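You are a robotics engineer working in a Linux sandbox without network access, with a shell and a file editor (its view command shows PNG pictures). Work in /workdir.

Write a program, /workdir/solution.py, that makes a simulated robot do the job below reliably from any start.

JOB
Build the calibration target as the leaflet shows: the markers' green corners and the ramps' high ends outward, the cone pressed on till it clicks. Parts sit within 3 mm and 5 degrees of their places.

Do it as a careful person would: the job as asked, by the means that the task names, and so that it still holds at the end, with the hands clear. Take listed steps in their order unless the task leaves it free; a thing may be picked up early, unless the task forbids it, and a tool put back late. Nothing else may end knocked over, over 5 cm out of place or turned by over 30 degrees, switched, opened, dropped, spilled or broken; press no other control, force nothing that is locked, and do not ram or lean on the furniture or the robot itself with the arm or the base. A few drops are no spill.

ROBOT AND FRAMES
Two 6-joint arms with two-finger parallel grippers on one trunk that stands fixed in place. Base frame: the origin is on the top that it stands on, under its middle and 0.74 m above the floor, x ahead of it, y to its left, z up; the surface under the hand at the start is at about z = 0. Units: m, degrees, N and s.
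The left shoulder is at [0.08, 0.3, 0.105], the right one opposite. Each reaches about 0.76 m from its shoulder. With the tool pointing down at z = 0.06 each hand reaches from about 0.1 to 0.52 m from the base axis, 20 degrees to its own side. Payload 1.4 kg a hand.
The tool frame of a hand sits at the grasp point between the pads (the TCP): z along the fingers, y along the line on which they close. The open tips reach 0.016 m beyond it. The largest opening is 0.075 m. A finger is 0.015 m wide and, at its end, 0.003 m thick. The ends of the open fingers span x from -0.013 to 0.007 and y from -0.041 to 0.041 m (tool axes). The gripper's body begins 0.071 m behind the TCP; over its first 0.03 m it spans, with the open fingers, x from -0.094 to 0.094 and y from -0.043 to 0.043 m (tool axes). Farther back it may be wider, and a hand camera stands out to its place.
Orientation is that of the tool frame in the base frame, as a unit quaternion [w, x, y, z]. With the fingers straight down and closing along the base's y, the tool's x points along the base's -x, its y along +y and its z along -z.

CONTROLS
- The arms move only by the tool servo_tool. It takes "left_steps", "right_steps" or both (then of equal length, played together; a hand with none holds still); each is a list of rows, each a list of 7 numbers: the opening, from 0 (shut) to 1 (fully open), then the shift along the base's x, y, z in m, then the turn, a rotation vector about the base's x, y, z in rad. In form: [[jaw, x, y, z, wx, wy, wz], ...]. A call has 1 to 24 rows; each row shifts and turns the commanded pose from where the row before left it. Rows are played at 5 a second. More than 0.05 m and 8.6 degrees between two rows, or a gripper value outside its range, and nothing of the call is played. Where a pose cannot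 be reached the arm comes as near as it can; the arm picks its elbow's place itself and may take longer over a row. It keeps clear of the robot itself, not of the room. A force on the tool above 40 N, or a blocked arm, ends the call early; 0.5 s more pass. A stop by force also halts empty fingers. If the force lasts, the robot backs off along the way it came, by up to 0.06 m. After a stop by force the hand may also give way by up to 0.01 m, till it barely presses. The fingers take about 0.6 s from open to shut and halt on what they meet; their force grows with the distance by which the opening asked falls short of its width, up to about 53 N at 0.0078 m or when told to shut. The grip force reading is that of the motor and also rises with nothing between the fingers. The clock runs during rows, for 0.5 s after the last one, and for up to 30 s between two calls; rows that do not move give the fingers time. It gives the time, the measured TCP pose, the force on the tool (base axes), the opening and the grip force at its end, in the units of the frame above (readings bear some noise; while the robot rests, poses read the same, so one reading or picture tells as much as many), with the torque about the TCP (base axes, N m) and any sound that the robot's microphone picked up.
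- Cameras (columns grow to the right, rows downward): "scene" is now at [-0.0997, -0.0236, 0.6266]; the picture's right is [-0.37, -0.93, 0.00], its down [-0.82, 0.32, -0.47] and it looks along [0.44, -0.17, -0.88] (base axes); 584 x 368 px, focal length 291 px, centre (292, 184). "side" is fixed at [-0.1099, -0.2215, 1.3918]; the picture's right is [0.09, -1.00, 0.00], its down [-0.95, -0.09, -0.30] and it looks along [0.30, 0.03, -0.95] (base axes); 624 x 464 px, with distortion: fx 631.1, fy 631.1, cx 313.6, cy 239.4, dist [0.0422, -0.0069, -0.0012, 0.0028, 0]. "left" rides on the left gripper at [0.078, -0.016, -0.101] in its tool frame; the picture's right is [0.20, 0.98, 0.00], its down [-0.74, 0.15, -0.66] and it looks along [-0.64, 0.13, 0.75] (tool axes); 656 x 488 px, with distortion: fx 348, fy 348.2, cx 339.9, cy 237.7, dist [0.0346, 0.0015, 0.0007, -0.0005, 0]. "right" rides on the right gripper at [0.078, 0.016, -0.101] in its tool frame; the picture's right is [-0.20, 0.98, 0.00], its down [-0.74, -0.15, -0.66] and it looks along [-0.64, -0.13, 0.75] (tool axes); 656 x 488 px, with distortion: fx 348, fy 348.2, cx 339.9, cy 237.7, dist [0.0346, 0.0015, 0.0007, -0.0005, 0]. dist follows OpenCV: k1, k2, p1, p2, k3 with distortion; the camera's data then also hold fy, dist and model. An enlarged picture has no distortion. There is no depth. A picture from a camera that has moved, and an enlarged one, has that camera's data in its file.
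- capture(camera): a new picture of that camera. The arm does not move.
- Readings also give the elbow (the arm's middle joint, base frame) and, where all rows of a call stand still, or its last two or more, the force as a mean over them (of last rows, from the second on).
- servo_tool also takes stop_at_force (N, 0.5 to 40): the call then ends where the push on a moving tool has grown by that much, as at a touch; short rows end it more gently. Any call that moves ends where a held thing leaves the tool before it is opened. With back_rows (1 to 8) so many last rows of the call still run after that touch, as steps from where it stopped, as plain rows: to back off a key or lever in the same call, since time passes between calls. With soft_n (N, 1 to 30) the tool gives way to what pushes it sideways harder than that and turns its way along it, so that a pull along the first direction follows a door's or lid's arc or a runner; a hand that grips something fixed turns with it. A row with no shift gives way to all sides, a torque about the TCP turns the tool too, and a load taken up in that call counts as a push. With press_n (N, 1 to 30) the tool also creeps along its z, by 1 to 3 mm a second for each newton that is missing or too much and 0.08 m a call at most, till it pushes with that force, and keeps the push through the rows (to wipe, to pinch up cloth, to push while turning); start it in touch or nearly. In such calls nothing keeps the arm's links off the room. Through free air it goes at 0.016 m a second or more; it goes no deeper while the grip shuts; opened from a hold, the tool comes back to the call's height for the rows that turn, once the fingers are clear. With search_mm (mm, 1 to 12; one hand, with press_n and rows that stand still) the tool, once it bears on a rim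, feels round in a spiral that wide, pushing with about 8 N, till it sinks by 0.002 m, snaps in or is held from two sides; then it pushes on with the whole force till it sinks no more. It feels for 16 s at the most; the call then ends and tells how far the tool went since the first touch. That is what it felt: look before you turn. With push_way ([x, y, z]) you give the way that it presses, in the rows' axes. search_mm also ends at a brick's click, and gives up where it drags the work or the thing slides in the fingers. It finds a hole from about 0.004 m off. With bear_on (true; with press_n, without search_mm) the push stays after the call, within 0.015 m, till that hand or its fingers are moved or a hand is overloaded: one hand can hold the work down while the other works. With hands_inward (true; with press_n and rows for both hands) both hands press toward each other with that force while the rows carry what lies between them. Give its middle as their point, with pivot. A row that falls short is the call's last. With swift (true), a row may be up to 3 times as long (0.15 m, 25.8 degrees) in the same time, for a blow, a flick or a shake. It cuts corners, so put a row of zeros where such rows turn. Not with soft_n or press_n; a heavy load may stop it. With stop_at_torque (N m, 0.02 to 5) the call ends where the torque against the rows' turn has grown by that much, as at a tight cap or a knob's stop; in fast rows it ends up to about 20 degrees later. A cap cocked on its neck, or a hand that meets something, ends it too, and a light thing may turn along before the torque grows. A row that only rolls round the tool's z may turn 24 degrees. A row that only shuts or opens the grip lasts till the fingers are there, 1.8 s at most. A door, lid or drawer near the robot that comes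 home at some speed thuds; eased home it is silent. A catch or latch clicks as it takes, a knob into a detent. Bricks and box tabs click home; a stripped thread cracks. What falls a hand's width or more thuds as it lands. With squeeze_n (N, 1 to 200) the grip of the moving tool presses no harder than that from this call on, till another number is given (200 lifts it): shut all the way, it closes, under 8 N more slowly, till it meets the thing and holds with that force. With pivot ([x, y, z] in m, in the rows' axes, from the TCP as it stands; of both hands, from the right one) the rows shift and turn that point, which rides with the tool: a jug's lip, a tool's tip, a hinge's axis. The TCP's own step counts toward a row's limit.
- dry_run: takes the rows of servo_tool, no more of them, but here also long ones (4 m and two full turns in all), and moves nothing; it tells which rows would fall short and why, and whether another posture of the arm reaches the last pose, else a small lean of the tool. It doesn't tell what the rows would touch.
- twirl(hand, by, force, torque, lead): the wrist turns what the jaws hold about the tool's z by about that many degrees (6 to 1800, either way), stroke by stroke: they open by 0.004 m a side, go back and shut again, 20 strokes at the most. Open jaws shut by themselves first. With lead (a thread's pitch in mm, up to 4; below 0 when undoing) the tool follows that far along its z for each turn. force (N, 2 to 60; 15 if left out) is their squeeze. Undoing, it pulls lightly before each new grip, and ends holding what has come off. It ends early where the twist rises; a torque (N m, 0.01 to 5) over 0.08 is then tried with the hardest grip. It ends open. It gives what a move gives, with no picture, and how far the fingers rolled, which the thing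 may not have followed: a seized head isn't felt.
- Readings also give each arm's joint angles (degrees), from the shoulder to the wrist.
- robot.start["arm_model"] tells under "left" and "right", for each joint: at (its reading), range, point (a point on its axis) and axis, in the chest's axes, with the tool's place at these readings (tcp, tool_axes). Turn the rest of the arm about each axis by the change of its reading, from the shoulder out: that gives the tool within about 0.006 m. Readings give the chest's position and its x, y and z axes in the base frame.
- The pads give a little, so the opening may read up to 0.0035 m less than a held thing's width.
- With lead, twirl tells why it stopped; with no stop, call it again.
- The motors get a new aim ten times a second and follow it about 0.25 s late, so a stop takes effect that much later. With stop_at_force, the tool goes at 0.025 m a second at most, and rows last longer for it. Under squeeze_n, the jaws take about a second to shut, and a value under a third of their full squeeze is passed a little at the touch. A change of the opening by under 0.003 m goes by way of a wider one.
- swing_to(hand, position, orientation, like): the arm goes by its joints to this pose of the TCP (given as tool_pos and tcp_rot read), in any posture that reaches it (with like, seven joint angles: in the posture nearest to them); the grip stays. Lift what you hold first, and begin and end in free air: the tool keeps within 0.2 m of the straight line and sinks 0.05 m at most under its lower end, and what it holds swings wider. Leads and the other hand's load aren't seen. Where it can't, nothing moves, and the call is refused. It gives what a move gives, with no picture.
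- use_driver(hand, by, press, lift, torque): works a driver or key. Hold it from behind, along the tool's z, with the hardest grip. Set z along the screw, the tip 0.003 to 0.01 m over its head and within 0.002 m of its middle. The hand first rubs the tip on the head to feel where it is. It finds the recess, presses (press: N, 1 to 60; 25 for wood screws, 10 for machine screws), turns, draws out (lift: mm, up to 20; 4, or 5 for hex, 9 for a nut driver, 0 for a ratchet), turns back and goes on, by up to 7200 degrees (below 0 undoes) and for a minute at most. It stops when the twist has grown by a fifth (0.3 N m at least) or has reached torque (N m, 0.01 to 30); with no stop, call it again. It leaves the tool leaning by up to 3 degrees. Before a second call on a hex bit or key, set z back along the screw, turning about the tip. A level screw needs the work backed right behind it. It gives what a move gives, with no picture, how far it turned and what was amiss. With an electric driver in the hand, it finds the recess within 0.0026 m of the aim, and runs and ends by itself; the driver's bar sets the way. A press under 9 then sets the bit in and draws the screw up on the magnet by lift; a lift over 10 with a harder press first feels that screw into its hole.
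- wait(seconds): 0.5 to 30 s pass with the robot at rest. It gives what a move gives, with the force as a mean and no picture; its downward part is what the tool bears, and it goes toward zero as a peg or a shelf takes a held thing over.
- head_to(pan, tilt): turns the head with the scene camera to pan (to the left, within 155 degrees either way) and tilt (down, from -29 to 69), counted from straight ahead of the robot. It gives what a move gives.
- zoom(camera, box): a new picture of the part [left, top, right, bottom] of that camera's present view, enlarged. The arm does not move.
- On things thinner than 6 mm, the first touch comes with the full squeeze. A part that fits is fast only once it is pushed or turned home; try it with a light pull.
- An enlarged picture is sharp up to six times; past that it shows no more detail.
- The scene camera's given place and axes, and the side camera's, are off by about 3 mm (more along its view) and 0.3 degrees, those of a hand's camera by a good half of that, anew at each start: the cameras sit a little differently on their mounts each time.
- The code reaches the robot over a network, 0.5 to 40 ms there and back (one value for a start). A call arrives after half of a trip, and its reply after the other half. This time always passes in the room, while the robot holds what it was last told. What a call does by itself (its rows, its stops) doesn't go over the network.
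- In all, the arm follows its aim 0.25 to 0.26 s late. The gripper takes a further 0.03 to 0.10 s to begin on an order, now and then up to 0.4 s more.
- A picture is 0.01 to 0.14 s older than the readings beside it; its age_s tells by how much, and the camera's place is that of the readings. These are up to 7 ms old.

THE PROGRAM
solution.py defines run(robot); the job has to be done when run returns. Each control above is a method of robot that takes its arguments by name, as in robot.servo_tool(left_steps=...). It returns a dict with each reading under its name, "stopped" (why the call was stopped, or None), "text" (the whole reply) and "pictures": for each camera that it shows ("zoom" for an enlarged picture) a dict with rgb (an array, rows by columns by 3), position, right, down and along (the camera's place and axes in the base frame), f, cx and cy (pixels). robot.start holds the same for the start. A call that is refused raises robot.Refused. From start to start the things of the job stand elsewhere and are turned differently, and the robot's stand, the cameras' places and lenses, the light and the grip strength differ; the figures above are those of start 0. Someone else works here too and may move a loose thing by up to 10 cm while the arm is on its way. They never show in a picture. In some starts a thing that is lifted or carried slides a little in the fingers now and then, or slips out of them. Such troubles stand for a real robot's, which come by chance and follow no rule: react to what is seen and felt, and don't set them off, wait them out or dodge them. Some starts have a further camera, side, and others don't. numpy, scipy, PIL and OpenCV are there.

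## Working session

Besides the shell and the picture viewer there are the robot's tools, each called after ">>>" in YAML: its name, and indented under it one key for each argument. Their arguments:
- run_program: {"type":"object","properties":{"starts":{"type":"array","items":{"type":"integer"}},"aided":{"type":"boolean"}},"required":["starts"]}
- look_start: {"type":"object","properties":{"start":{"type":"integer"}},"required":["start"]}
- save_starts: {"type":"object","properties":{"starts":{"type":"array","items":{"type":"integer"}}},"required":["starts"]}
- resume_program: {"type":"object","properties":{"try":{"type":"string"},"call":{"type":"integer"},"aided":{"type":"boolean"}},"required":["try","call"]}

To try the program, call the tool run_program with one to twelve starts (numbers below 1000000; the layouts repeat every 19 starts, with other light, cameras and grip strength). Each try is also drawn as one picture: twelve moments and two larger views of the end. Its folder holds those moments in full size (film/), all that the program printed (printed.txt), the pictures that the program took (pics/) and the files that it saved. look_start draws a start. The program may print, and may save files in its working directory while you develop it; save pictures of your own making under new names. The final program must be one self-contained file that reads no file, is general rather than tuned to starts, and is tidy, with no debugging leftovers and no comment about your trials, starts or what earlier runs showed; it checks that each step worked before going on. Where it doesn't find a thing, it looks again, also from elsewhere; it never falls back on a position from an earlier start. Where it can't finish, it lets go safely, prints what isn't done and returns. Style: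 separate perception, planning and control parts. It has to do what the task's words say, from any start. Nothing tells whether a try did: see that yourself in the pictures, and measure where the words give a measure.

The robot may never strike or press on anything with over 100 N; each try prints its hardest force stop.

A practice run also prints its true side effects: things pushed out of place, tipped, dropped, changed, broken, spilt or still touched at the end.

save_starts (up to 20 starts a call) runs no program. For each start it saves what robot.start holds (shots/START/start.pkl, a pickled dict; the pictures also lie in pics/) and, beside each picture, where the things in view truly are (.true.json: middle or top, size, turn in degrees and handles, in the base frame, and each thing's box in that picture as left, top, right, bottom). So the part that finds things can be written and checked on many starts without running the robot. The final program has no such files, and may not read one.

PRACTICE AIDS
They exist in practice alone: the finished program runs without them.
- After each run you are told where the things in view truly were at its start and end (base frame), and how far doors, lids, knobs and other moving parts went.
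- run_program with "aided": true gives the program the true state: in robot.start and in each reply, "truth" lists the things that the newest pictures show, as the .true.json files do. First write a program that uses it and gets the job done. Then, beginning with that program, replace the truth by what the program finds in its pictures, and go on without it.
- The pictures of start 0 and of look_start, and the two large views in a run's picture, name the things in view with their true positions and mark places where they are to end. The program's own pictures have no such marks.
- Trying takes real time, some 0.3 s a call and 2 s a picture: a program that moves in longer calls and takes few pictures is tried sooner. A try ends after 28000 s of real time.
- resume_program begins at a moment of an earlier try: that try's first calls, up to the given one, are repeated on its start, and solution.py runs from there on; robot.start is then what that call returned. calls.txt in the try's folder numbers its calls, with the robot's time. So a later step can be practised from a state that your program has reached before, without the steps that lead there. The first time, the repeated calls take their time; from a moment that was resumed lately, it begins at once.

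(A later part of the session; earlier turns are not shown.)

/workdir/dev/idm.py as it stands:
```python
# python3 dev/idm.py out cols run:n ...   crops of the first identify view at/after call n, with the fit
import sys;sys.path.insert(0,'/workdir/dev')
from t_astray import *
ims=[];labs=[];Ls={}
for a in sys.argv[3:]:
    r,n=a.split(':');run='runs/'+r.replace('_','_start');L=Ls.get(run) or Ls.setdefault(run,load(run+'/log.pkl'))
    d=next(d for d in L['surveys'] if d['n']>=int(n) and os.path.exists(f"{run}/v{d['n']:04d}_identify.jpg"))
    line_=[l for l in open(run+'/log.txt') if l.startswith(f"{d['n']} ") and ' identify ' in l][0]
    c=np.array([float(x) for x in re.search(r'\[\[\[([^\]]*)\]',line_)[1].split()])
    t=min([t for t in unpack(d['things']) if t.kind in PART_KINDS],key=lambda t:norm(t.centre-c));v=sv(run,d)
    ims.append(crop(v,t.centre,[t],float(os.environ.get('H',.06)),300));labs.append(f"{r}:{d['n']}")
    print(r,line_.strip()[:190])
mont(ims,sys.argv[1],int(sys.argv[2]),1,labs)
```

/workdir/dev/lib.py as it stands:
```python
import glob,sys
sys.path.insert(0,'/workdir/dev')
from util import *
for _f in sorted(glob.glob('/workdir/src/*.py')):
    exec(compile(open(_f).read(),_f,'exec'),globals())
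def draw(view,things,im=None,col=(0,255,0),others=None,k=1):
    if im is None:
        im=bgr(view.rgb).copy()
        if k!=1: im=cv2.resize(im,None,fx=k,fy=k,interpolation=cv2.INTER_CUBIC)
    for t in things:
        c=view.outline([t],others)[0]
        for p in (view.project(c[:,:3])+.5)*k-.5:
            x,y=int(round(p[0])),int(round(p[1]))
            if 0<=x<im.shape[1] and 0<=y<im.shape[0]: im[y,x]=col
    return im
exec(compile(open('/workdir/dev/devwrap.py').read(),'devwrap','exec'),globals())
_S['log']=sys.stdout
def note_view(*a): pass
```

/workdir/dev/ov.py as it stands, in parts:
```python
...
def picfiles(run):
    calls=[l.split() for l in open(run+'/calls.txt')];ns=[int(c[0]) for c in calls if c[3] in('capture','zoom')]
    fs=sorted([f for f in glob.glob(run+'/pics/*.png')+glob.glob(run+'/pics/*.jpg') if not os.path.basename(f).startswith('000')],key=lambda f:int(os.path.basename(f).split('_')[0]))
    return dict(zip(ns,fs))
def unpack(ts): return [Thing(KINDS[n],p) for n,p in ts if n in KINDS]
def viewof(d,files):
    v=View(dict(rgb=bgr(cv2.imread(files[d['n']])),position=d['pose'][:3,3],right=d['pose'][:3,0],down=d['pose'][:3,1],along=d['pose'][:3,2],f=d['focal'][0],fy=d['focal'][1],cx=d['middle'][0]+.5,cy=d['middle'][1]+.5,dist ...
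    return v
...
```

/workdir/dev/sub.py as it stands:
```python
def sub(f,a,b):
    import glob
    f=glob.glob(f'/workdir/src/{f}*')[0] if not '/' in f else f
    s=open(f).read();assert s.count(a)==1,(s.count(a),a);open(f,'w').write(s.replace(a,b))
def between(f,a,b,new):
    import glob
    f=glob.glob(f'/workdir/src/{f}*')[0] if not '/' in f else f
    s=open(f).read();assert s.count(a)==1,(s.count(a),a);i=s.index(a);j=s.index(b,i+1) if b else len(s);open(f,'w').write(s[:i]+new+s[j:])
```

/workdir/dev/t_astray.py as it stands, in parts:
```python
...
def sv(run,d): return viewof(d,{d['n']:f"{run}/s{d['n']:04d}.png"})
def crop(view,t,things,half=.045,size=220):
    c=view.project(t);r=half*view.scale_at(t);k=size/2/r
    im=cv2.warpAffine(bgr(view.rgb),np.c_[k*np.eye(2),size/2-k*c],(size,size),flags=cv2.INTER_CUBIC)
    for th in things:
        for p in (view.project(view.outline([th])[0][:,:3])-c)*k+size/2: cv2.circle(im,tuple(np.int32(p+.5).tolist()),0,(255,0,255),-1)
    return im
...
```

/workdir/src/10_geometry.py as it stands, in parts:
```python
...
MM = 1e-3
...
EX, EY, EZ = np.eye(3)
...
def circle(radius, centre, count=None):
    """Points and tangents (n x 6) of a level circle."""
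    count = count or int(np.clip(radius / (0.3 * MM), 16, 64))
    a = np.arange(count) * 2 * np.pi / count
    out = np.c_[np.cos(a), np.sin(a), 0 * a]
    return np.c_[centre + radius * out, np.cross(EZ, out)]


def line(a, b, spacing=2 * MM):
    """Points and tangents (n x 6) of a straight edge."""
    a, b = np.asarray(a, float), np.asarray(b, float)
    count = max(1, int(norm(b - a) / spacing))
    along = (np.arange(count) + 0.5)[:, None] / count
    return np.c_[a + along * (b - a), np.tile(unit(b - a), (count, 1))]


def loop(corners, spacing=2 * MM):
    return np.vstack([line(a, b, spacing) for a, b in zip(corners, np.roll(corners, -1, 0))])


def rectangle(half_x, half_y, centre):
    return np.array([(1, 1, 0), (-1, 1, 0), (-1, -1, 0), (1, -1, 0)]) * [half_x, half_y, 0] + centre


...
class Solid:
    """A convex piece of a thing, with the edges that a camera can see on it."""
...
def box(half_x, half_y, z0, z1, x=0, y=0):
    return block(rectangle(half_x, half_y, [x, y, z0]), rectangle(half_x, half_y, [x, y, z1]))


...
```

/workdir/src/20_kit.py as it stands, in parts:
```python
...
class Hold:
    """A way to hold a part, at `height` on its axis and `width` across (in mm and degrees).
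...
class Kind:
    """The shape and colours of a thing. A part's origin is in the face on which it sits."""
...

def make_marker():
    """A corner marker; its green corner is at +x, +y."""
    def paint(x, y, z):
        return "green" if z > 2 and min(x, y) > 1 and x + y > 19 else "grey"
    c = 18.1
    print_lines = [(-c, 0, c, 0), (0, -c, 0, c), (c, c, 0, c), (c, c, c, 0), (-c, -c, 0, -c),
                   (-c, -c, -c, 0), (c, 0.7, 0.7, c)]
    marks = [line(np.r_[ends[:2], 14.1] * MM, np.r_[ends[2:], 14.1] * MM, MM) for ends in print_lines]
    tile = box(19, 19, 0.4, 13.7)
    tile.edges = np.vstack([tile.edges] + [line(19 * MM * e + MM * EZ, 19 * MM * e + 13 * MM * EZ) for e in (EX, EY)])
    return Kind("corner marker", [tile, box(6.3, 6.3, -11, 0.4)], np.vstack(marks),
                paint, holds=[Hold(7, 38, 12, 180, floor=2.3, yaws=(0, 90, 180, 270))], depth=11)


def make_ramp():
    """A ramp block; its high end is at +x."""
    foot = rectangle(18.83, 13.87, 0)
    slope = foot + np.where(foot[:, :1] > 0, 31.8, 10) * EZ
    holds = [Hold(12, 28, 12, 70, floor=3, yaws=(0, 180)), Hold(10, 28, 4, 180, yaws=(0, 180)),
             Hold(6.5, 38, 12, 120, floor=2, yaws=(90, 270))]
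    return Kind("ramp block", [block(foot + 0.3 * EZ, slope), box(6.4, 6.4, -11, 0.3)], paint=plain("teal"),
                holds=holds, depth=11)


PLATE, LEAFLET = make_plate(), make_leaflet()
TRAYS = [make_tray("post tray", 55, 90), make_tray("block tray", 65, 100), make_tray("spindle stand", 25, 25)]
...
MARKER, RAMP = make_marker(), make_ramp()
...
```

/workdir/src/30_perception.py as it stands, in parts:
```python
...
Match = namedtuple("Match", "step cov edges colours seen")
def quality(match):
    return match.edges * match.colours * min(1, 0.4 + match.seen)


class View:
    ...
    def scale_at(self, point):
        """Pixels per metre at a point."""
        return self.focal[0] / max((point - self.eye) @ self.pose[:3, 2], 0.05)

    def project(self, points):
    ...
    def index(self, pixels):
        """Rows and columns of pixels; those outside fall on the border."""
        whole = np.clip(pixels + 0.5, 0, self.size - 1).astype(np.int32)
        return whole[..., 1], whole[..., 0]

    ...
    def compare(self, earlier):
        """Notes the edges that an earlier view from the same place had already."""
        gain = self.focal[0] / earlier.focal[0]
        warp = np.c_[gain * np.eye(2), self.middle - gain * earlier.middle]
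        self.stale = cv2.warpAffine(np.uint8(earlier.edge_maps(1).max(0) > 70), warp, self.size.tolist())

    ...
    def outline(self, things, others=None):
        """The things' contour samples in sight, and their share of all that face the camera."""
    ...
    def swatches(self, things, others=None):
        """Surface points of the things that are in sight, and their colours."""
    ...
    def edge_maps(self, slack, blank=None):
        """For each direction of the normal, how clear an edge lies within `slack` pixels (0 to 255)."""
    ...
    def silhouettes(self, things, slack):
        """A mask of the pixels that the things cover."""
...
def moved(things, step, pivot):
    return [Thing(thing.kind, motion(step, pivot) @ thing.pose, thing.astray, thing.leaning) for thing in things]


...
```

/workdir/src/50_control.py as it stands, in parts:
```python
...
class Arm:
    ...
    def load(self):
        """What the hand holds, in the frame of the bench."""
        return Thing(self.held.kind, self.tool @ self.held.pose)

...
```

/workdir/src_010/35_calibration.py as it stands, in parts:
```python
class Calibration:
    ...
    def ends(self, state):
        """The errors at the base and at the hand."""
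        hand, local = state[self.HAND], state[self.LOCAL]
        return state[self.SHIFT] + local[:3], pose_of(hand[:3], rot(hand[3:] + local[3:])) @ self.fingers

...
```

>>> run_program:
  starts: [2,8,14,16]
  aided: true

```text
start 2: the program ran to its end; ended at 2349 s after 1218 calls; force stops 0; side effects: none; picture: runs/012_start2/film.png
truly, at the start (base frame, m): medium ball post middle [0.282, 0.143, 0.044], turned -90.0 degrees; short ball post middle [0.222, 0.027, 0.034], turned -90.0 degrees; short ball post middle [0.222, 0.143, 0.034], turned -90.0 degrees; tall ball post middle [0.282, 0.027, 0.054], turned -90.0 degrees; medium ball post middle [0.222, 0.085, 0.044], turned -90.0 degrees; tall ball post middle [0.282, 0.085, 0.054], turned -90.0 degrees; corner marker middle [0.226, -0.425, 0.02], turned -90.0 degrees; corner marker middle [0.226, -0.495, 0.02], turned 0.0 degrees; corner marker middle [0.298, -0.425, 0.02], turned 0.0 degrees; corner marker middle [0.298, -0.565, 0.02], turned 180.0 degrees; ramp block middle [0.226, -0.565, 0.029], turned -90.0 degrees; ramp block middle [0.298, -0.495, 0.029], turned 0.0 degrees; steel spindle middle [0.365, 0.015, 0.038], turned -90.0 degrees; large step disc middle [0.406, -0.539, 0.006], turned -76.0 degrees; medium step disc middle [0.476, 0.06, 0.006], turned -73.0 degrees; small step disc middle [0.395, -0.381, 0.006], turned -124.0 degrees
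truly, at the end (base frame, m): medium ball post middle [0.227, -0.142, 0.052], turned -135.0 degrees; short ball post middle [0.227, -0.258, 0.042], turned -119.0 degrees; short ball post middle [0.227, -0.2, 0.042], turned -165.0 degrees; tall ball post middle [0.343, -0.142, 0.062], turned -120.0 degrees; medium ball post middle [0.343, -0.2, 0.052], turned -90.0 degrees; tall ball post middle [0.343, -0.258, 0.062], turned 155.0 degrees; corner marker middle [0.343, -0.316, 0.028], turned 90.0 degrees; corner marker middle [0.343, -0.084, 0.028], turned 180.0 degrees; corner marker middle [0.299, -0.426, 0.02], turned 0.0 degrees; corner marker middle [0.227, -0.316, 0.028], turned 0.0 degrees; ramp block middle [0.285, -0.084, 0.037], turned -90.0 degrees; ramp block middle [0.285, -0.316, 0.037], turned 91.0 degrees; steel spindle middle [0.285, -0.2, 0.046], turned -121.0 degrees; large step disc middle [0.285, -0.2, 0.036], turned -30.0 degrees; medium step disc middle [0.285, -0.2, 0.048], turned -103.0 degrees; small step disc middle [0.285, -0.2, 0.06], turned -34.0 degrees
skipped ['corner marker at row -1, column 2']

start 8: the program ran to its end; ended at 2461 s after 1285 calls; force stops 0; side effects: none; picture: runs/012_start8/film.png
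truly, at the start (base frame, m): medium ball post middle [0.282, 0.143, 0.044], turned -90.0 degrees; short ball post middle [0.222, 0.027, 0.034], turned -90.0 degrees; short ball post middle [0.222, 0.143, 0.034], turned -90.0 degrees; tall ball post middle [0.282, 0.027, 0.054], turned -90.0 degrees; medium ball post middle [0.222, 0.085, 0.044], turned -90.0 degrees; tall ball post middle [0.282, 0.085, 0.054], turned -90.0 degrees; corner marker middle [0.226, -0.425, 0.02], turned -90.0 degrees; corner marker middle [0.226, -0.495, 0.02], turned 0.0 degrees; corner marker middle [0.298, -0.425, 0.02], turned 0.0 degrees; corner marker middle [0.298, -0.565, 0.02], turned 180.0 degrees; ramp block middle [0.226, -0.565, 0.029], turned -90.0 degrees; ramp block middle [0.298, -0.495, 0.029], turned 0.0 degrees; steel spindle middle [0.365, 0.015, 0.038], turned -90.0 degrees; large step disc middle [0.395, -0.498, 0.006], turned -84.0 degrees; medium step disc middle [0.454, 0.025, 0.006], turned -58.0 degrees; small step disc middle [0.409, -0.419, 0.006], turned -84.0 degrees
truly, at the end (base frame, m): medium ball post middle [0.234, -0.021, 0.014], turned 133.0 degrees; short ball post middle [0.227, -0.258, 0.042], turned -90.0 degrees; short ball post middle [0.227, -0.2, 0.042], turned -165.0 degrees; tall ball post middle [0.343, -0.258, 0.062], turned 16.0 degrees; medium ball post middle [0.343, -0.2, 0.052], turned -104.0 degrees; tall ball post middle [0.343, -0.142, 0.062], turned -164.0 degrees; corner marker middle [0.227, -0.316, 0.028], turned -1.0 degrees; corner marker middle [0.343, -0.084, 0.028], turned 180.0 degrees; corner marker middle [0.343, -0.316, 0.028], turned 90.0 degrees; corner marker middle [0.227, -0.084, 0.028], turned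 -90.0 degrees; ramp block middle [0.285, -0.084, 0.037], turned -90.0 degrees; ramp block middle [0.285, -0.316, 0.037], turned 90.0 degrees; steel spindle middle [0.285, -0.2, 0.046], turned -120.0 degrees; large step disc middle [0.285, -0.2, 0.036], turned -9.0 degrees; medium step disc middle [0.285, -0.2, 0.048], turned -72.0 degrees; small step disc middle [0.285, -0.2, 0.06], turned -24.0 degrees
skipped ['blue ball post at row -1, column 1']

start 14: the program ran to its end; ended at 2233 s after 991 calls; force stops 0; side effects: none; picture: runs/012_start14/film.png
truly, at the start (base frame, m): medium ball post middle [0.282, 0.143, 0.044], turned -90.0 degrees; short ball post middle [0.222, 0.027, 0.034], turned -90.0 degrees; short ball post middle [0.222, 0.143, 0.034], turned -90.0 degrees; tall ball post middle [0.282, 0.027, 0.054], turned -90.0 degrees; medium ball post middle [0.222, 0.085, 0.044], turned -90.0 degrees; tall ball post middle [0.282, 0.085, 0.054], turned -90.0 degrees; corner marker middle [0.226, -0.425, 0.02], turned -90.0 degrees; corner marker middle [0.226, -0.495, 0.02], turned 0.0 degrees; corner marker middle [0.298, -0.425, 0.02], turned 0.0 degrees; corner marker middle [0.298, -0.565, 0.02], turned 180.0 degrees; ramp block middle [0.226, -0.565, 0.029], turned -90.0 degrees; ramp block middle [0.298, -0.495, 0.029], turned 0.0 degrees; steel spindle middle [0.365, 0.015, 0.038], turned -90.0 degrees; large step disc middle [0.415, -0.532, 0.006], turned -102.0 degrees; medium step disc middle [0.485, 0.078, 0.006], turned -66.0 degrees; small step disc middle [0.446, -0.437, 0.006], turned -124.0 degrees
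truly, at the end (base frame, m): medium ball post middle [0.227, -0.142, 0.052], turned -135.0 degrees; short ball post middle [0.227, -0.258, 0.042], turned -119.0 degrees; short ball post middle [0.227, -0.2, 0.042], turned -165.0 degrees; tall ball post middle [0.343, -0.142, 0.062], turned -120.0 degrees; medium ball post middle [0.343, -0.2, 0.052], turned -91.0 degrees; tall ball post middle [0.343, -0.258, 0.062], turned -150.0 degrees; corner marker middle [0.343, -0.316, 0.028], turned 90.0 degrees; corner marker middle [0.227, -0.084, 0.028], turned -90.0 degrees; corner marker middle [0.343, -0.084, 0.028], turned 180.0 degrees; corner marker middle [0.227, -0.316, 0.028], turned 0.0 degrees; ramp block middle [0.387, -0.421, 0.009], turned -10.0 degrees; ramp block middle [0.285, -0.316, 0.037], turned 89.0 degrees; steel spindle middle [0.285, -0.2, 0.046], turned -100.0 degrees; large step disc middle [0.285, -0.2, 0.036], turned 22.0 degrees; medium step disc middle [0.285, -0.199, 0.048], turned -101.0 degrees; small step disc middle [0.285, -0.199, 0.06], turned -40.0 degrees
skipped ['ramp block at row 0, column 2']

start 16: the program ran to its end; ended at 2496 s after 1119 calls; force stops 0; side effects: none; picture: runs/012_start16/film.png
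truly, at the start (base frame, m): medium ball post middle [0.282, 0.143, 0.044], turned -90.0 degrees; short ball post middle [0.222, 0.027, 0.034], turned -90.0 degrees; short ball post middle [0.222, 0.143, 0.034], turned -90.0 degrees; tall ball post middle [0.282, 0.027, 0.054], turned -90.0 degrees; medium ball post middle [0.222, 0.085, 0.044], turned -90.0 degrees; tall ball post middle [0.282, 0.085, 0.054], turned -90.0 degrees; corner marker middle [0.226, -0.425, 0.02], turned -90.0 degrees; corner marker middle [0.226, -0.495, 0.02], turned 0.0 degrees; corner marker middle [0.298, -0.425, 0.02], turned 0.0 degrees; corner marker middle [0.298, -0.565, 0.02], turned 180.0 degrees; ramp block middle [0.226, -0.565, 0.029], turned -90.0 degrees; ramp block middle [0.298, -0.495, 0.029], turned 0.0 degrees; steel spindle middle [0.365, 0.015, 0.038], turned -90.0 degrees; large step disc middle [0.405, -0.527, 0.006], turned -101.0 degrees; medium step disc middle [0.466, 0.049, 0.006], turned -89.0 degrees; small step disc middle [0.392, -0.389, 0.006], turned -112.0 degrees
truly, at the end (base frame, m): medium ball post middle [0.227, -0.142, 0.052], turned -135.0 degrees; short ball post middle [0.227, -0.258, 0.042], turned -90.0 degrees; short ball post middle [0.227, -0.2, 0.042], turned -168.0 degrees; tall ball post middle [0.343, -0.258, 0.062], turned -166.0 degrees; medium ball post middle [0.343, -0.2, 0.052], turned -106.0 degrees; tall ball post middle [0.343, -0.142, 0.062], turned -131.0 degrees; corner marker middle [0.343, -0.316, 0.028], turned 90.0 degrees; corner marker middle [0.343, -0.084, 0.028], turned -180.0 degrees; corner marker middle [0.263, -0.364, 0.019], turned -24.0 degrees; corner marker middle [0.227, -0.084, 0.028],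 turned -90.0 degrees; ramp block middle [0.285, -0.084, 0.037], turned -91.0 degrees; ramp block middle [0.285, -0.316, 0.037], turned 90.0 degrees; steel spindle middle [0.285, -0.2, 0.046], turned -120.0 degrees; large step disc middle [0.285, -0.2, 0.036], turned -41.0 degrees; medium step disc middle [0.285, -0.2, 0.048], turned -66.0 degrees; small step disc middle [0.285, -0.2, 0.06], turned 164.0 degrees
skipped ['cone at row 0, column 0', 'corner marker at row -1, column -2']
```

```bash
cd /workdir && python3 dev/drops.py 012
```

```text
== 012_start14
  36 spindle at | Pr1 => OK
  92 large step | Pr1 => OK
  231 cone at | Pr7 => OK
  444 corner marker | Pr15 Pr34 Pr5 => OK
  532 corner marker | Pr54 Pl18 Pl1 => OK
  681 ramp block | Pr53 aside@716 Pr52 aside@749 Pr52 aside@780 => FAIL 784
  828 corner marker | Pr65 Pr22 Pr13 Pr22 Pr56 missed@868 Pr63 Pr29 Pr64 Pr4 Pr14 Pr3 Pr14 Pr23 Pr4 => OK
  991 2232s END real 3740 cpu 1308
== 012_start16
  102 medium step | Pr7 => OK
  156 small step | Pr2 => OK
  216 cone at | nograspx3 => FAIL 271
  373 red ball | Pr53 Pr8 => OK
  471 yellow ball | Pr1 => OK
  623 ramp block | Pr54 Pr27 Pr2 => OK
  757 corner marker | Pr12 Pr2 => OK
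  846 corner marker | gone@866 Pr35 Pl20 Pr67 Pr7 Pl25 Pr62 Pl34 Pr62 Pl32 Pl16 Pr69 Pl21 gone@949 gone@967 => FAIL 971
  991 ramp block | Pr61 Pr31 Pr4 => OK
  1119 2496s END real 3989 cpu 1349
== 012_start2
  132 (no drop) cone at row 0, column 0 | gone@132 Pl21 Pl6 Pl12 Pl25 Pl6 Pl21 Pr29 Pl6 Pl23 Pl6 Pl8 Pl25 Pl6 Pl21 Pl24 Pl12 Pl21 Pl6 => OK
  225 cone at | Pr2 => OK
  287 red ball | Pr56 Pr9 => OK
  515 corner marker | Pr27x2 reach@552 Pl4 => OK
  658 corner marker | Pr40 Pl8 inhand?@742 inhand?@760 inhand?@777 => FAIL 784
  805 ramp block | Pr37 Pr23 Pr1 => OK
  931 corner marker | Pl13 Pr2 => OK
  1020 corner marker | Pr11 Pr1 => OK
  1104 ramp block | Pr22 Pr4 => OK
  1218 2348s END real 3907 cpu 1236
== 012_start8
  158 cone at | Pl29 Pr23 Pr52 => OK
  220 red ball | Pl100 round@250 Pl116 Pr9 => OK
  410 red ball | Pl26 Pl8 => OK
  606 blue ball | nograspx3 => FAIL 666
  686 corner marker | Pr41 inhand?@721 inhand?@740 aside@759 Pr40 Pr42 Pr63 Pr53 Pr17 gone@834 Pr63 Pl13 Pl2 => OK
  924 corner marker | Pr31 Pr11 => OK
  985 ramp block | Pr35 Pl20 => OK
  1169 corner marker | Pr1 => OK
  1229 ramp block | Pr4 => OK
  1285 2460s END real 3956 cpu 1279
```

```bash
cd /workdir && rm -f view/* && H=.04 python3 dev/idm.py view/a.png 4 012_2:132 012_2:160 012_2:163 012_2:166 012_16:216 012_8:158 012_8:606 012_14:717 012_16:867 012_16:895 012_16:920 012_14:828 | cut -c1-180
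```

```text
012_2 158 214s identify [[[0.4153 0.1785 0.0161] [0. 0. 1.00] False 0.3427] [[0.4198 0.1824 0.0085] [-0.87 -0. -0.4848] False 0.4997]]
012_2 161 229s identify [[[0.415 0.1803 0.0085] [-0.85 -0.2112 -0.4848] False 0.3413] [[0.4139 0.1788 0.0158] [-0. -0. 1.00] False 0.5373]]
012_2 164 238s identify [[[0.4146 0.1798 0.0158] [-0. -0. 1.00] False 0.3477] [[0.4197 0.177 0.0115] [-0.0246 0.0176 1.00] True 0.75]]
012_2 167 254s identify [[[0.4181 0.1783 0.0088] [-0.0208 0.006 1.00] True 0.699] [[0.4076 0.1821 0.0112] [-0.2305 -0.0594 -0.97] True 0.5637]]
012_16 235 341s identify [[[0.72 0.2511 0.011] [-0.94 -0.2575 0.2191] True 0.2766] [[0.73 0.2539 0.0066] [0.78 0.3754 -0.4941] True 0.85]]
012_8 178 241s identify [[[0.3208 -0.1722 0.0417] [0. -0. 1.00] False 0.5579] [[0.3201 -0.172 0.0355] [0.2869 -0.5693 -0.77] True 0.686]]
012_8 625 927s identify [[[0.2339 -0.0218 0.0142] [-1.00 0. -0.0698] False 0.71] [[0.2339 -0.0218 0.0142] [-1.00 -0. -0.0698] False 0.72]]
012_14 732 1367s identify [[[0.3891 -0.4202 0.0091] [0.5 -0. -0.87] False 0.5533] [[0.39 -0.4207 0.007] [0.522 -0.0134 -0.85] True 0.74]]
012_16 883 1559s identify [[[0.2231 -0.0899 0.035] [0.1508 -0.0868 0.98] True 0.4306] [[0.2026 -0.1017 0.0535] [0.5513 -0.80 -0.2528] True 0.4862]]
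012_16 900 1699s identify [[[0.2166 -0.106 0.0353] [-0.4991 0.028 0.87] True 0.1143] [[0.2249 -0.1063 0.0441] [-0.0598 -0.4107 0.91] True 0.5822]]
012_16 921 1861s identify [[[0.225 -0.096 0.0517] [-0.93 0.0106 -0.3553] True 0.1916] [[0.2188 -0.088 0.0545] [-0.78 0.6213 -0.0281] True 0.5419]]
012_14 847 1664s identify [[[0.5107 -0.5031 0.0079] [-0.1057 -0.75 0.6559] True 0.72] [[0.4921 -0.4893 0.0339] [-0.78 0.6096 0.1148] True 0.619]]
```

View /workdir/view/a.png

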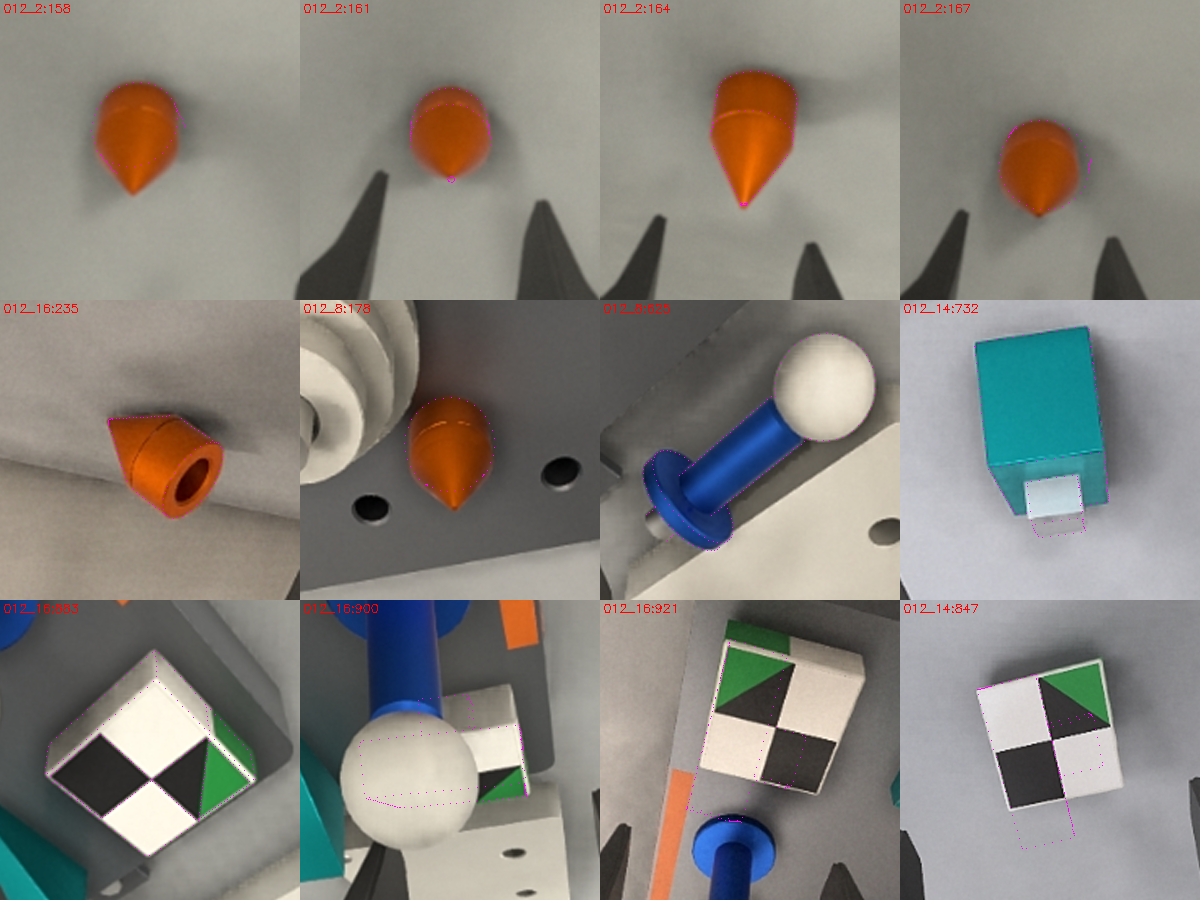

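```bash
cd /workdir && rm -f view/* && f(){ awk -v a=$2 -v b=$3 '$1>=a && $1<=b' runs/012_start$1/log.txt | grep -v "  move\|see block\|see base\|see post\| thing \|seated?\|path h\|tightness\|costs\|search leaf" | sed 's/sd0.*\] e/e/' | cut -c1-${4:-200}; echo; }; f 2 724 743; f 8 705 722; f 2 551 553; grep "search corner marker True" runs/012_start16/log.txt | tail -3 | cut -c1-250;  python3 - <<'E'
import sys;sys.path.insert(0,'/workdir/dev')
from t_astray import *
ims=[]
for run,n in (('runs/012_start2',740),('runs/012_start8',719)):
    L=load(run+'/log.pkl');F=picfiles(run);d=[d for d in L['views'] if d['n']==n][-1]
    ims.append(cv2.resize(draw(viewof(d,F),moved(unpack(d['things']),d['match'][0],d['pivot'])),(500,372),interpolation=cv2.INTER_AREA))
run='runs/012_start16';L=load(run+'/log.pkl');s=[s for s in L['surveys'] if s['n']>846][0];ims.append(cv2.resize(crop(sv(run,s),np.array([.263,-.364,.019]),[],.06,372),(372,372)))
cv2.imwrite('view/a.png',np.hstack(ims))
E
```

```text
725 1336s INSPECT corner marker [0.45 -0.03 0.0212] right 2.76
727 1341s identify [[[0.4528 -0.0338 0.0212] [-0. -0.98 -0.2079] False 0.066] [[0.4508 -0.0606 0.0105] [-0.0117 -0.0087 1.00] True 0.85]]
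728 1341s   see corner marker 1 step [1.10 0.39 1.70 0.17 -0.29 -0.03] e0.85 c1.00 s1.00
730 1373s PLAN corner marker at row -1, column 2 left cost 8.21 from [0.4518 -0.0602 0.0108] tilt 40 q [35.66 43.12 70.38 39.49 57.37 -47.43] real 2211
732 1378s identify [[[0.4489 -0.0634 0.01] [-0.0072 0.0051 1.00] True 0.5994] [[0.4489 -0.0641 0.0096] [-0.0081 0.0024 1.00] True 0.6077]]
733 1378s   see corner marker 1 step [0.14 -0.23 -0.35 -0.14 -0.04 0.03] e0.67 c0.90 s1.00
735 1395s   see corner marker 1 step [-0.18 -1.48 0.49 -0.20 -0.13 -0.34] e0.59 c0.80 s1.00
736 1396s grasp error [0.02 0.13 -2.31 0.36 0.29 -0.10]
737 1398s grasp error [0.92 -0.52 -0.99 0.07 -0.12 -0.11]
738 1399s closed 0.0372 51.70 [0.39 -0.36 -1.28 0.08 0.01 -0.11]
738 1399s   TRUTH corner marker mine-true [-1.00 -4.20 -2.70] tilt 0 0.2 yaw 179.00 178.20 [0.45 -0.064 0.013]
740 1401s   see corner marker 1 step [0.57 0.10 -1.33 1.06 -1.05 0.34] e0.40 c0.80 s0.75
741 1401s   see corner marker 1 step [1.73 -0.79 -4.06 1.06 0.80 0.68] e0.42 c0.86 s0.82
742 1401s   see corner marker 1 step [1.63 -0.83 -3.90 0.98 0.73 0.82] e0.42 c0.84 s0.84
742 1401s SETBACK the corner marker is not seen in the fingers

705 1072s identify [[[0.4052 -0.4497 0.0013] [-0. -0. 1.00] False 0.2901] [[0.4065 -0.4508 0.0099] [-0.0066 0.016 -1.00] True 0.672]]
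706 1072s   see corner marker 1 step [0.16 -0.57 0.76 -0.05 0.13 -0.17] e0.67 c0.94 s1.00
706 1072s PLAN corner marker at row 1, column 2 right cost 41.05 from [0.4067 -0.4514 0.0119] tilt -40 q [-10.22 22.88 105.23 45.91 130.77 76.99] real 1671
708 1106s identify [[[0.4046 -0.4538 0.0109] [0.004 0.0069 -1.00] True 0.5878] [[0.4046 -0.4538 0.0109] [0.0048 0.0067 -1.00] True 0.5919]]
709 1106s   see corner marker 1 step [0.51 -0.38 0.57 -0.01 -0.29 -0.24] e0.61 c1.00 s1.00
711 1126s   see corner marker 1 step [0.52 0.17 -0.16 -0.35 0.39 1.14] e0.58 c1.00 s1.00
712 1127s grasp error [0.49 -0.71 -0.13 0.03 -0.25 -0.07]
713 1129s closed 0.0372 57.60 [0.63 -0.70 0.35 0.04 -0.23 -0.03]
713 1129s   TRUTH corner marker mine-true [-1.10 -3.50 -1.70] tilt 180 179.30 yaw -1.00 179.40 [0.407 -0.45 0.013]
715 1130s   see corner marker 1 step [0.19 -0.36 -1.02 -0.18 0.56 -0.89] e0.47 c0.88 s0.89
716 1130s   see corner marker 1 step [2.04 -0.32 -3.23 -1.26 0.38 -1.40] e0.44 c0.88 s0.81
717 1130s   see corner marker 1 step [-30.14 0.82 -7.00 -1.70 7.50 -0.19] e0.61 c1.00 s0.63
717 1130s LANDING 32.06 [0.45 -0.0913 0.019] [0. -1.00 -0.]
719 1148s   see corner marker 1 step [2.68 -0.08 2.27 0.51 1.55 -0.53] e0.14 c1.00 s0.76
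720 1148s   see corner marker 1 step [10.69 0.56 7.63 -0.50 12.92 2.07] e0.18 c1.00 s0.76
721 1148s   see corner marker 1 step [22.93 11.26 11.53 4.62 -27.91 1.11] e0.20 c1.00 s0.77
721 1148s SETBACK the corner marker is not seen in the fingers

552 1052s REPLY {'right hand out of reach, approached as far as the arm can': "row 8 (row 8: the arm would meet the robot's body; short by 0.003 m and 0.0 degrees)"}
552 1052s TEXT time: 1051.8
552 1052s SETBACK the right arm stopped short: out of reach

862 1450s search corner marker True [[[0.2203 -0.0844 0.0402] [0.1678 -0.1179 0.98] 0.5699] [[0.2376 -0.1735 0.0517] [0.0957 -0.84 -0.5263] 0.3089] [[0.2336 -0.2 0.0519] [-0.88 0.0992 -0.4658] 0.2289]]
880 1519s search corner marker True [[[0.2203 -0.0844 0.0403] [0.169 -0.1194 0.98] 0.5682] [[0.2445 -0.1828 0.0512] [0.2386 -0.85 -0.4679] 0.3502] [[0.2425 -0.1573 0.05] [0.3847 -0.86 0.3299] 0.1816]]
963 2116s search corner marker True [[[0.2203 -0.0844 0.0402] [0.1686 -0.1184 0.98] 0.5655] [[0.3346 -0.2286 0.0517] [0.639 -0.77 -0.0753] 0.3625] [[0.2317 -0.1902 0.0492] [-0.5745 -0.636 0.5151] 0.2863]]
```

View /workdir/view/a.png

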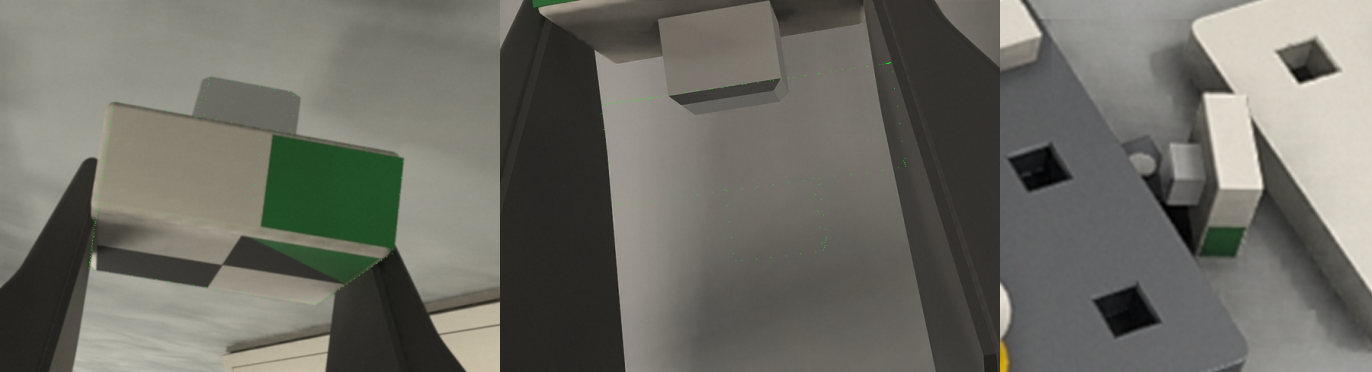

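```bash
cd /workdir && rm -f view/* && python3 - <<'E'
import sys;sys.path.insert(0,'/workdir/dev')
from t_astray import *
ims=[]
for run,n in (('runs/012_start2',740),('runs/012_start8',715)):
    L=load(run+'/log.pkl');F=picfiles(run);d=[d for d in L['views'] if d['n']==n][-1];v=viewof(d,F);t=moved(unpack(d['things']),d['match'][0],d['pivot'])
    im=bgr(v.rgb).copy()
    for p in v.project(v.outline(t,unpack(d['others']))[0][:,:3]): cv2.circle(im,np.int32(p+.5).tolist(),1,(255,0,255),-1)
    ims.append(im);print(v.scale_at(t[0].centre)*MM)
cv2.imwrite('view/a.png',np.hstack(ims))
E
```

```text
8.951146992461837
8.571329151786834
```

View /workdir/view/a.png

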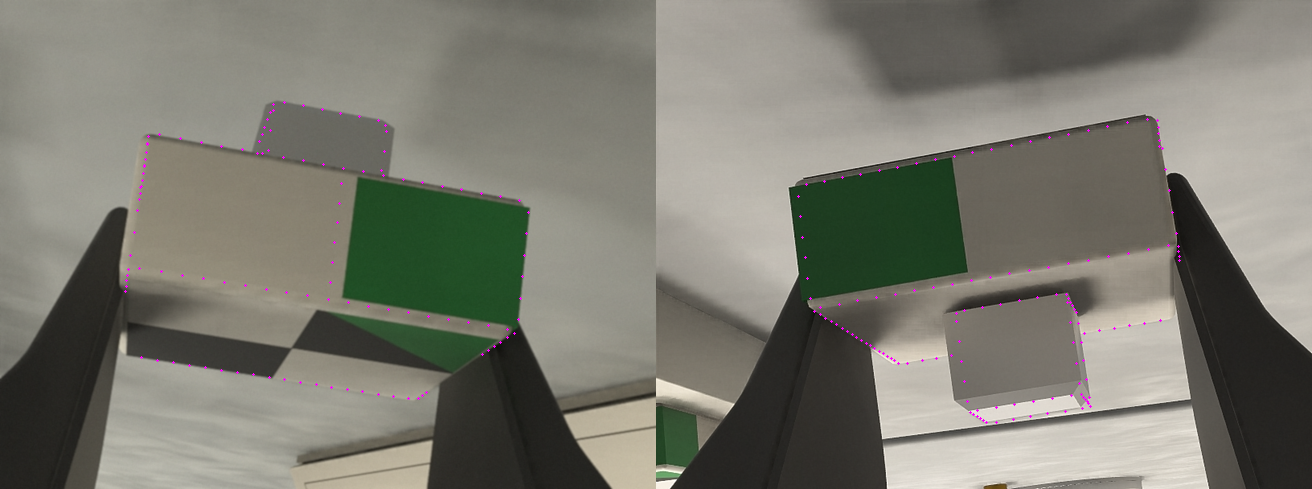

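```bash
cd /workdir && rm -f view/* && cat > /tmp/e.py <<'E'
import sys;sys.path.insert(0,'/workdir/dev')
from sub import *
between('20','def make_marker():','def make_ramp','''def make_square_peg():
    shaft, end = box(6.8, 6.8, -9.7, 0.4), rectangle(5.6, 5.6, -11 * EZ) * MM
    return Solid(np.vstack([shaft.corners, end]), np.vstack([shaft.edges, loop(end)]))


def make_marker():
    """A corner marker; its green corner is at +x, +y."""
    def paint(x, y, z):
        if z > 2 and min(x, y) > 1.8 and x + y > 19:
            return "green"
        return "black" if z > 13.5 and x * y > 0 and max(abs(x), abs(y)) < 18 else "white"
    c = 18.1
    print_lines = [(-c, 0, c, 0), (0, -c, 0, c), (c, c, 0, c), (c, c, c, 0), (-c, -c, 0, -c),
                   (-c, -c, -c, 0), (c, 0.7, 0.7, c)]
    marks = [line(np.r_[ends[:2], 14.1] * MM, np.r_[ends[2:], 14.1] * MM, MM) for ends in print_lines]
    tile = box(19, 19, 0.4, 13.7)
    flanks = [line(foot, foot + 12 * MM * EZ) for foot in np.array([(19, 1.8, 1), (1.8, 19, 1)]) * MM]
    return Kind("corner marker", [Solid(tile.corners, np.vstack([tile.edges] + flanks)), make_square_peg()],
                np.vstack(marks), paint, holds=[Hold(7, 38, 12, 180, floor=2.3, yaws=(0, 90, 180, 270))], depth=11)


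''')
sub('20','box(6.4, 6.4, -11, 0.3)]','make_square_peg()]')
E
python3 /tmp/e.py; cat > dev/t_bw.py <<'E'
import sys;sys.path.insert(0,'/workdir/dev')
from t_astray import *
R=[]
for run in sorted(glob.glob('runs/01[02]*')):
    L=load(run+'/log.pkl');F=picfiles(run);r={'white':[],'black':[]}
    vs=[(viewof(d,F),moved(unpack(d['things']),d['match'][0],d['pivot']),unpack(d['others'])) for d in L['views'][::2] if d['things'][0][0]=='corner marker' and quality(Match(*d['match']))>.62 and d['things'][0][1][2,2]>.99]
    th=unpack(L['surveys'][0]['things']);v=sv(run,L['surveys'][0]);vs+=[(v,[t],[]) for t in th if t.kind is MARKER]
    for v,t,o in vs:
        p,c=v.swatches(t,o);val=cv2.blur(v.rgb,(3,3)).max(2)[v.index(v.project(p))]
        if (c=='white').sum()>2: r['white'].append(np.percentile(val[c=='white'],30))
        if (c=='black').sum()>2: r['black'].append(np.percentile(val[c=='black'],70))
    print(run[-11:],'white',np.percentile(r['white'],[0,20,50]).round(),'black',np.percentile(r['black'],[50,80,100]).round())
run='runs/012_start16';L=load(run+'/log.pkl');s=[s for s in L['surveys'] if s['n']>846][0];v=sv(run,s);v.compare(sv(run,L['surveys'][0]))
th=unpack(s['things']);blank=v.silhouettes([t for t in th if t.kind not in [PLATE]+TRAYS and t.pose[2,2]>.999],1)|v.stale
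im=bgr(v.rgb).copy();im[v.edge_maps(0,blank).max(0)>110]=(0,0,255);cv2.imwrite('view/a.png',im[150:700,500:1450])
E
timeout 500 python3 dev/t_bw.py
```

```text
10_start101 white [ 67. 103. 150.] black [38. 40. 55.]
010_start12 white [ 92. 115. 139.] black [29. 41. 43.]
010_start13 white [ 60.  97. 136.] black [34. 47. 52.]
010_start14 white [106. 142. 153.] black [36. 46. 50.]
010_start15 white [ 82. 118. 182.] black [48. 58. 60.]
010_start16 white [102. 123. 161.] black [37. 46. 54.]
010_start17 white [ 94. 113. 176.] black [40. 48. 52.]
010_start18 white [100. 131. 153.] black [36. 46. 50.]
10_start203 white [102. 134. 180.] black [41. 53. 58.]
10_start307 white [ 82.  94. 111.] black [30. 35. 42.]
012_start14 white [103. 142. 167.] black [45. 48. 62.]
012_start16 white [ 81. 127. 164.] black [37. 51. 75.]
/012_start2 white [ 79.  93. 134.] black [30. 45. 67.]
/012_start8 white [102. 143. 169.] black [36. 49. 74.]
```

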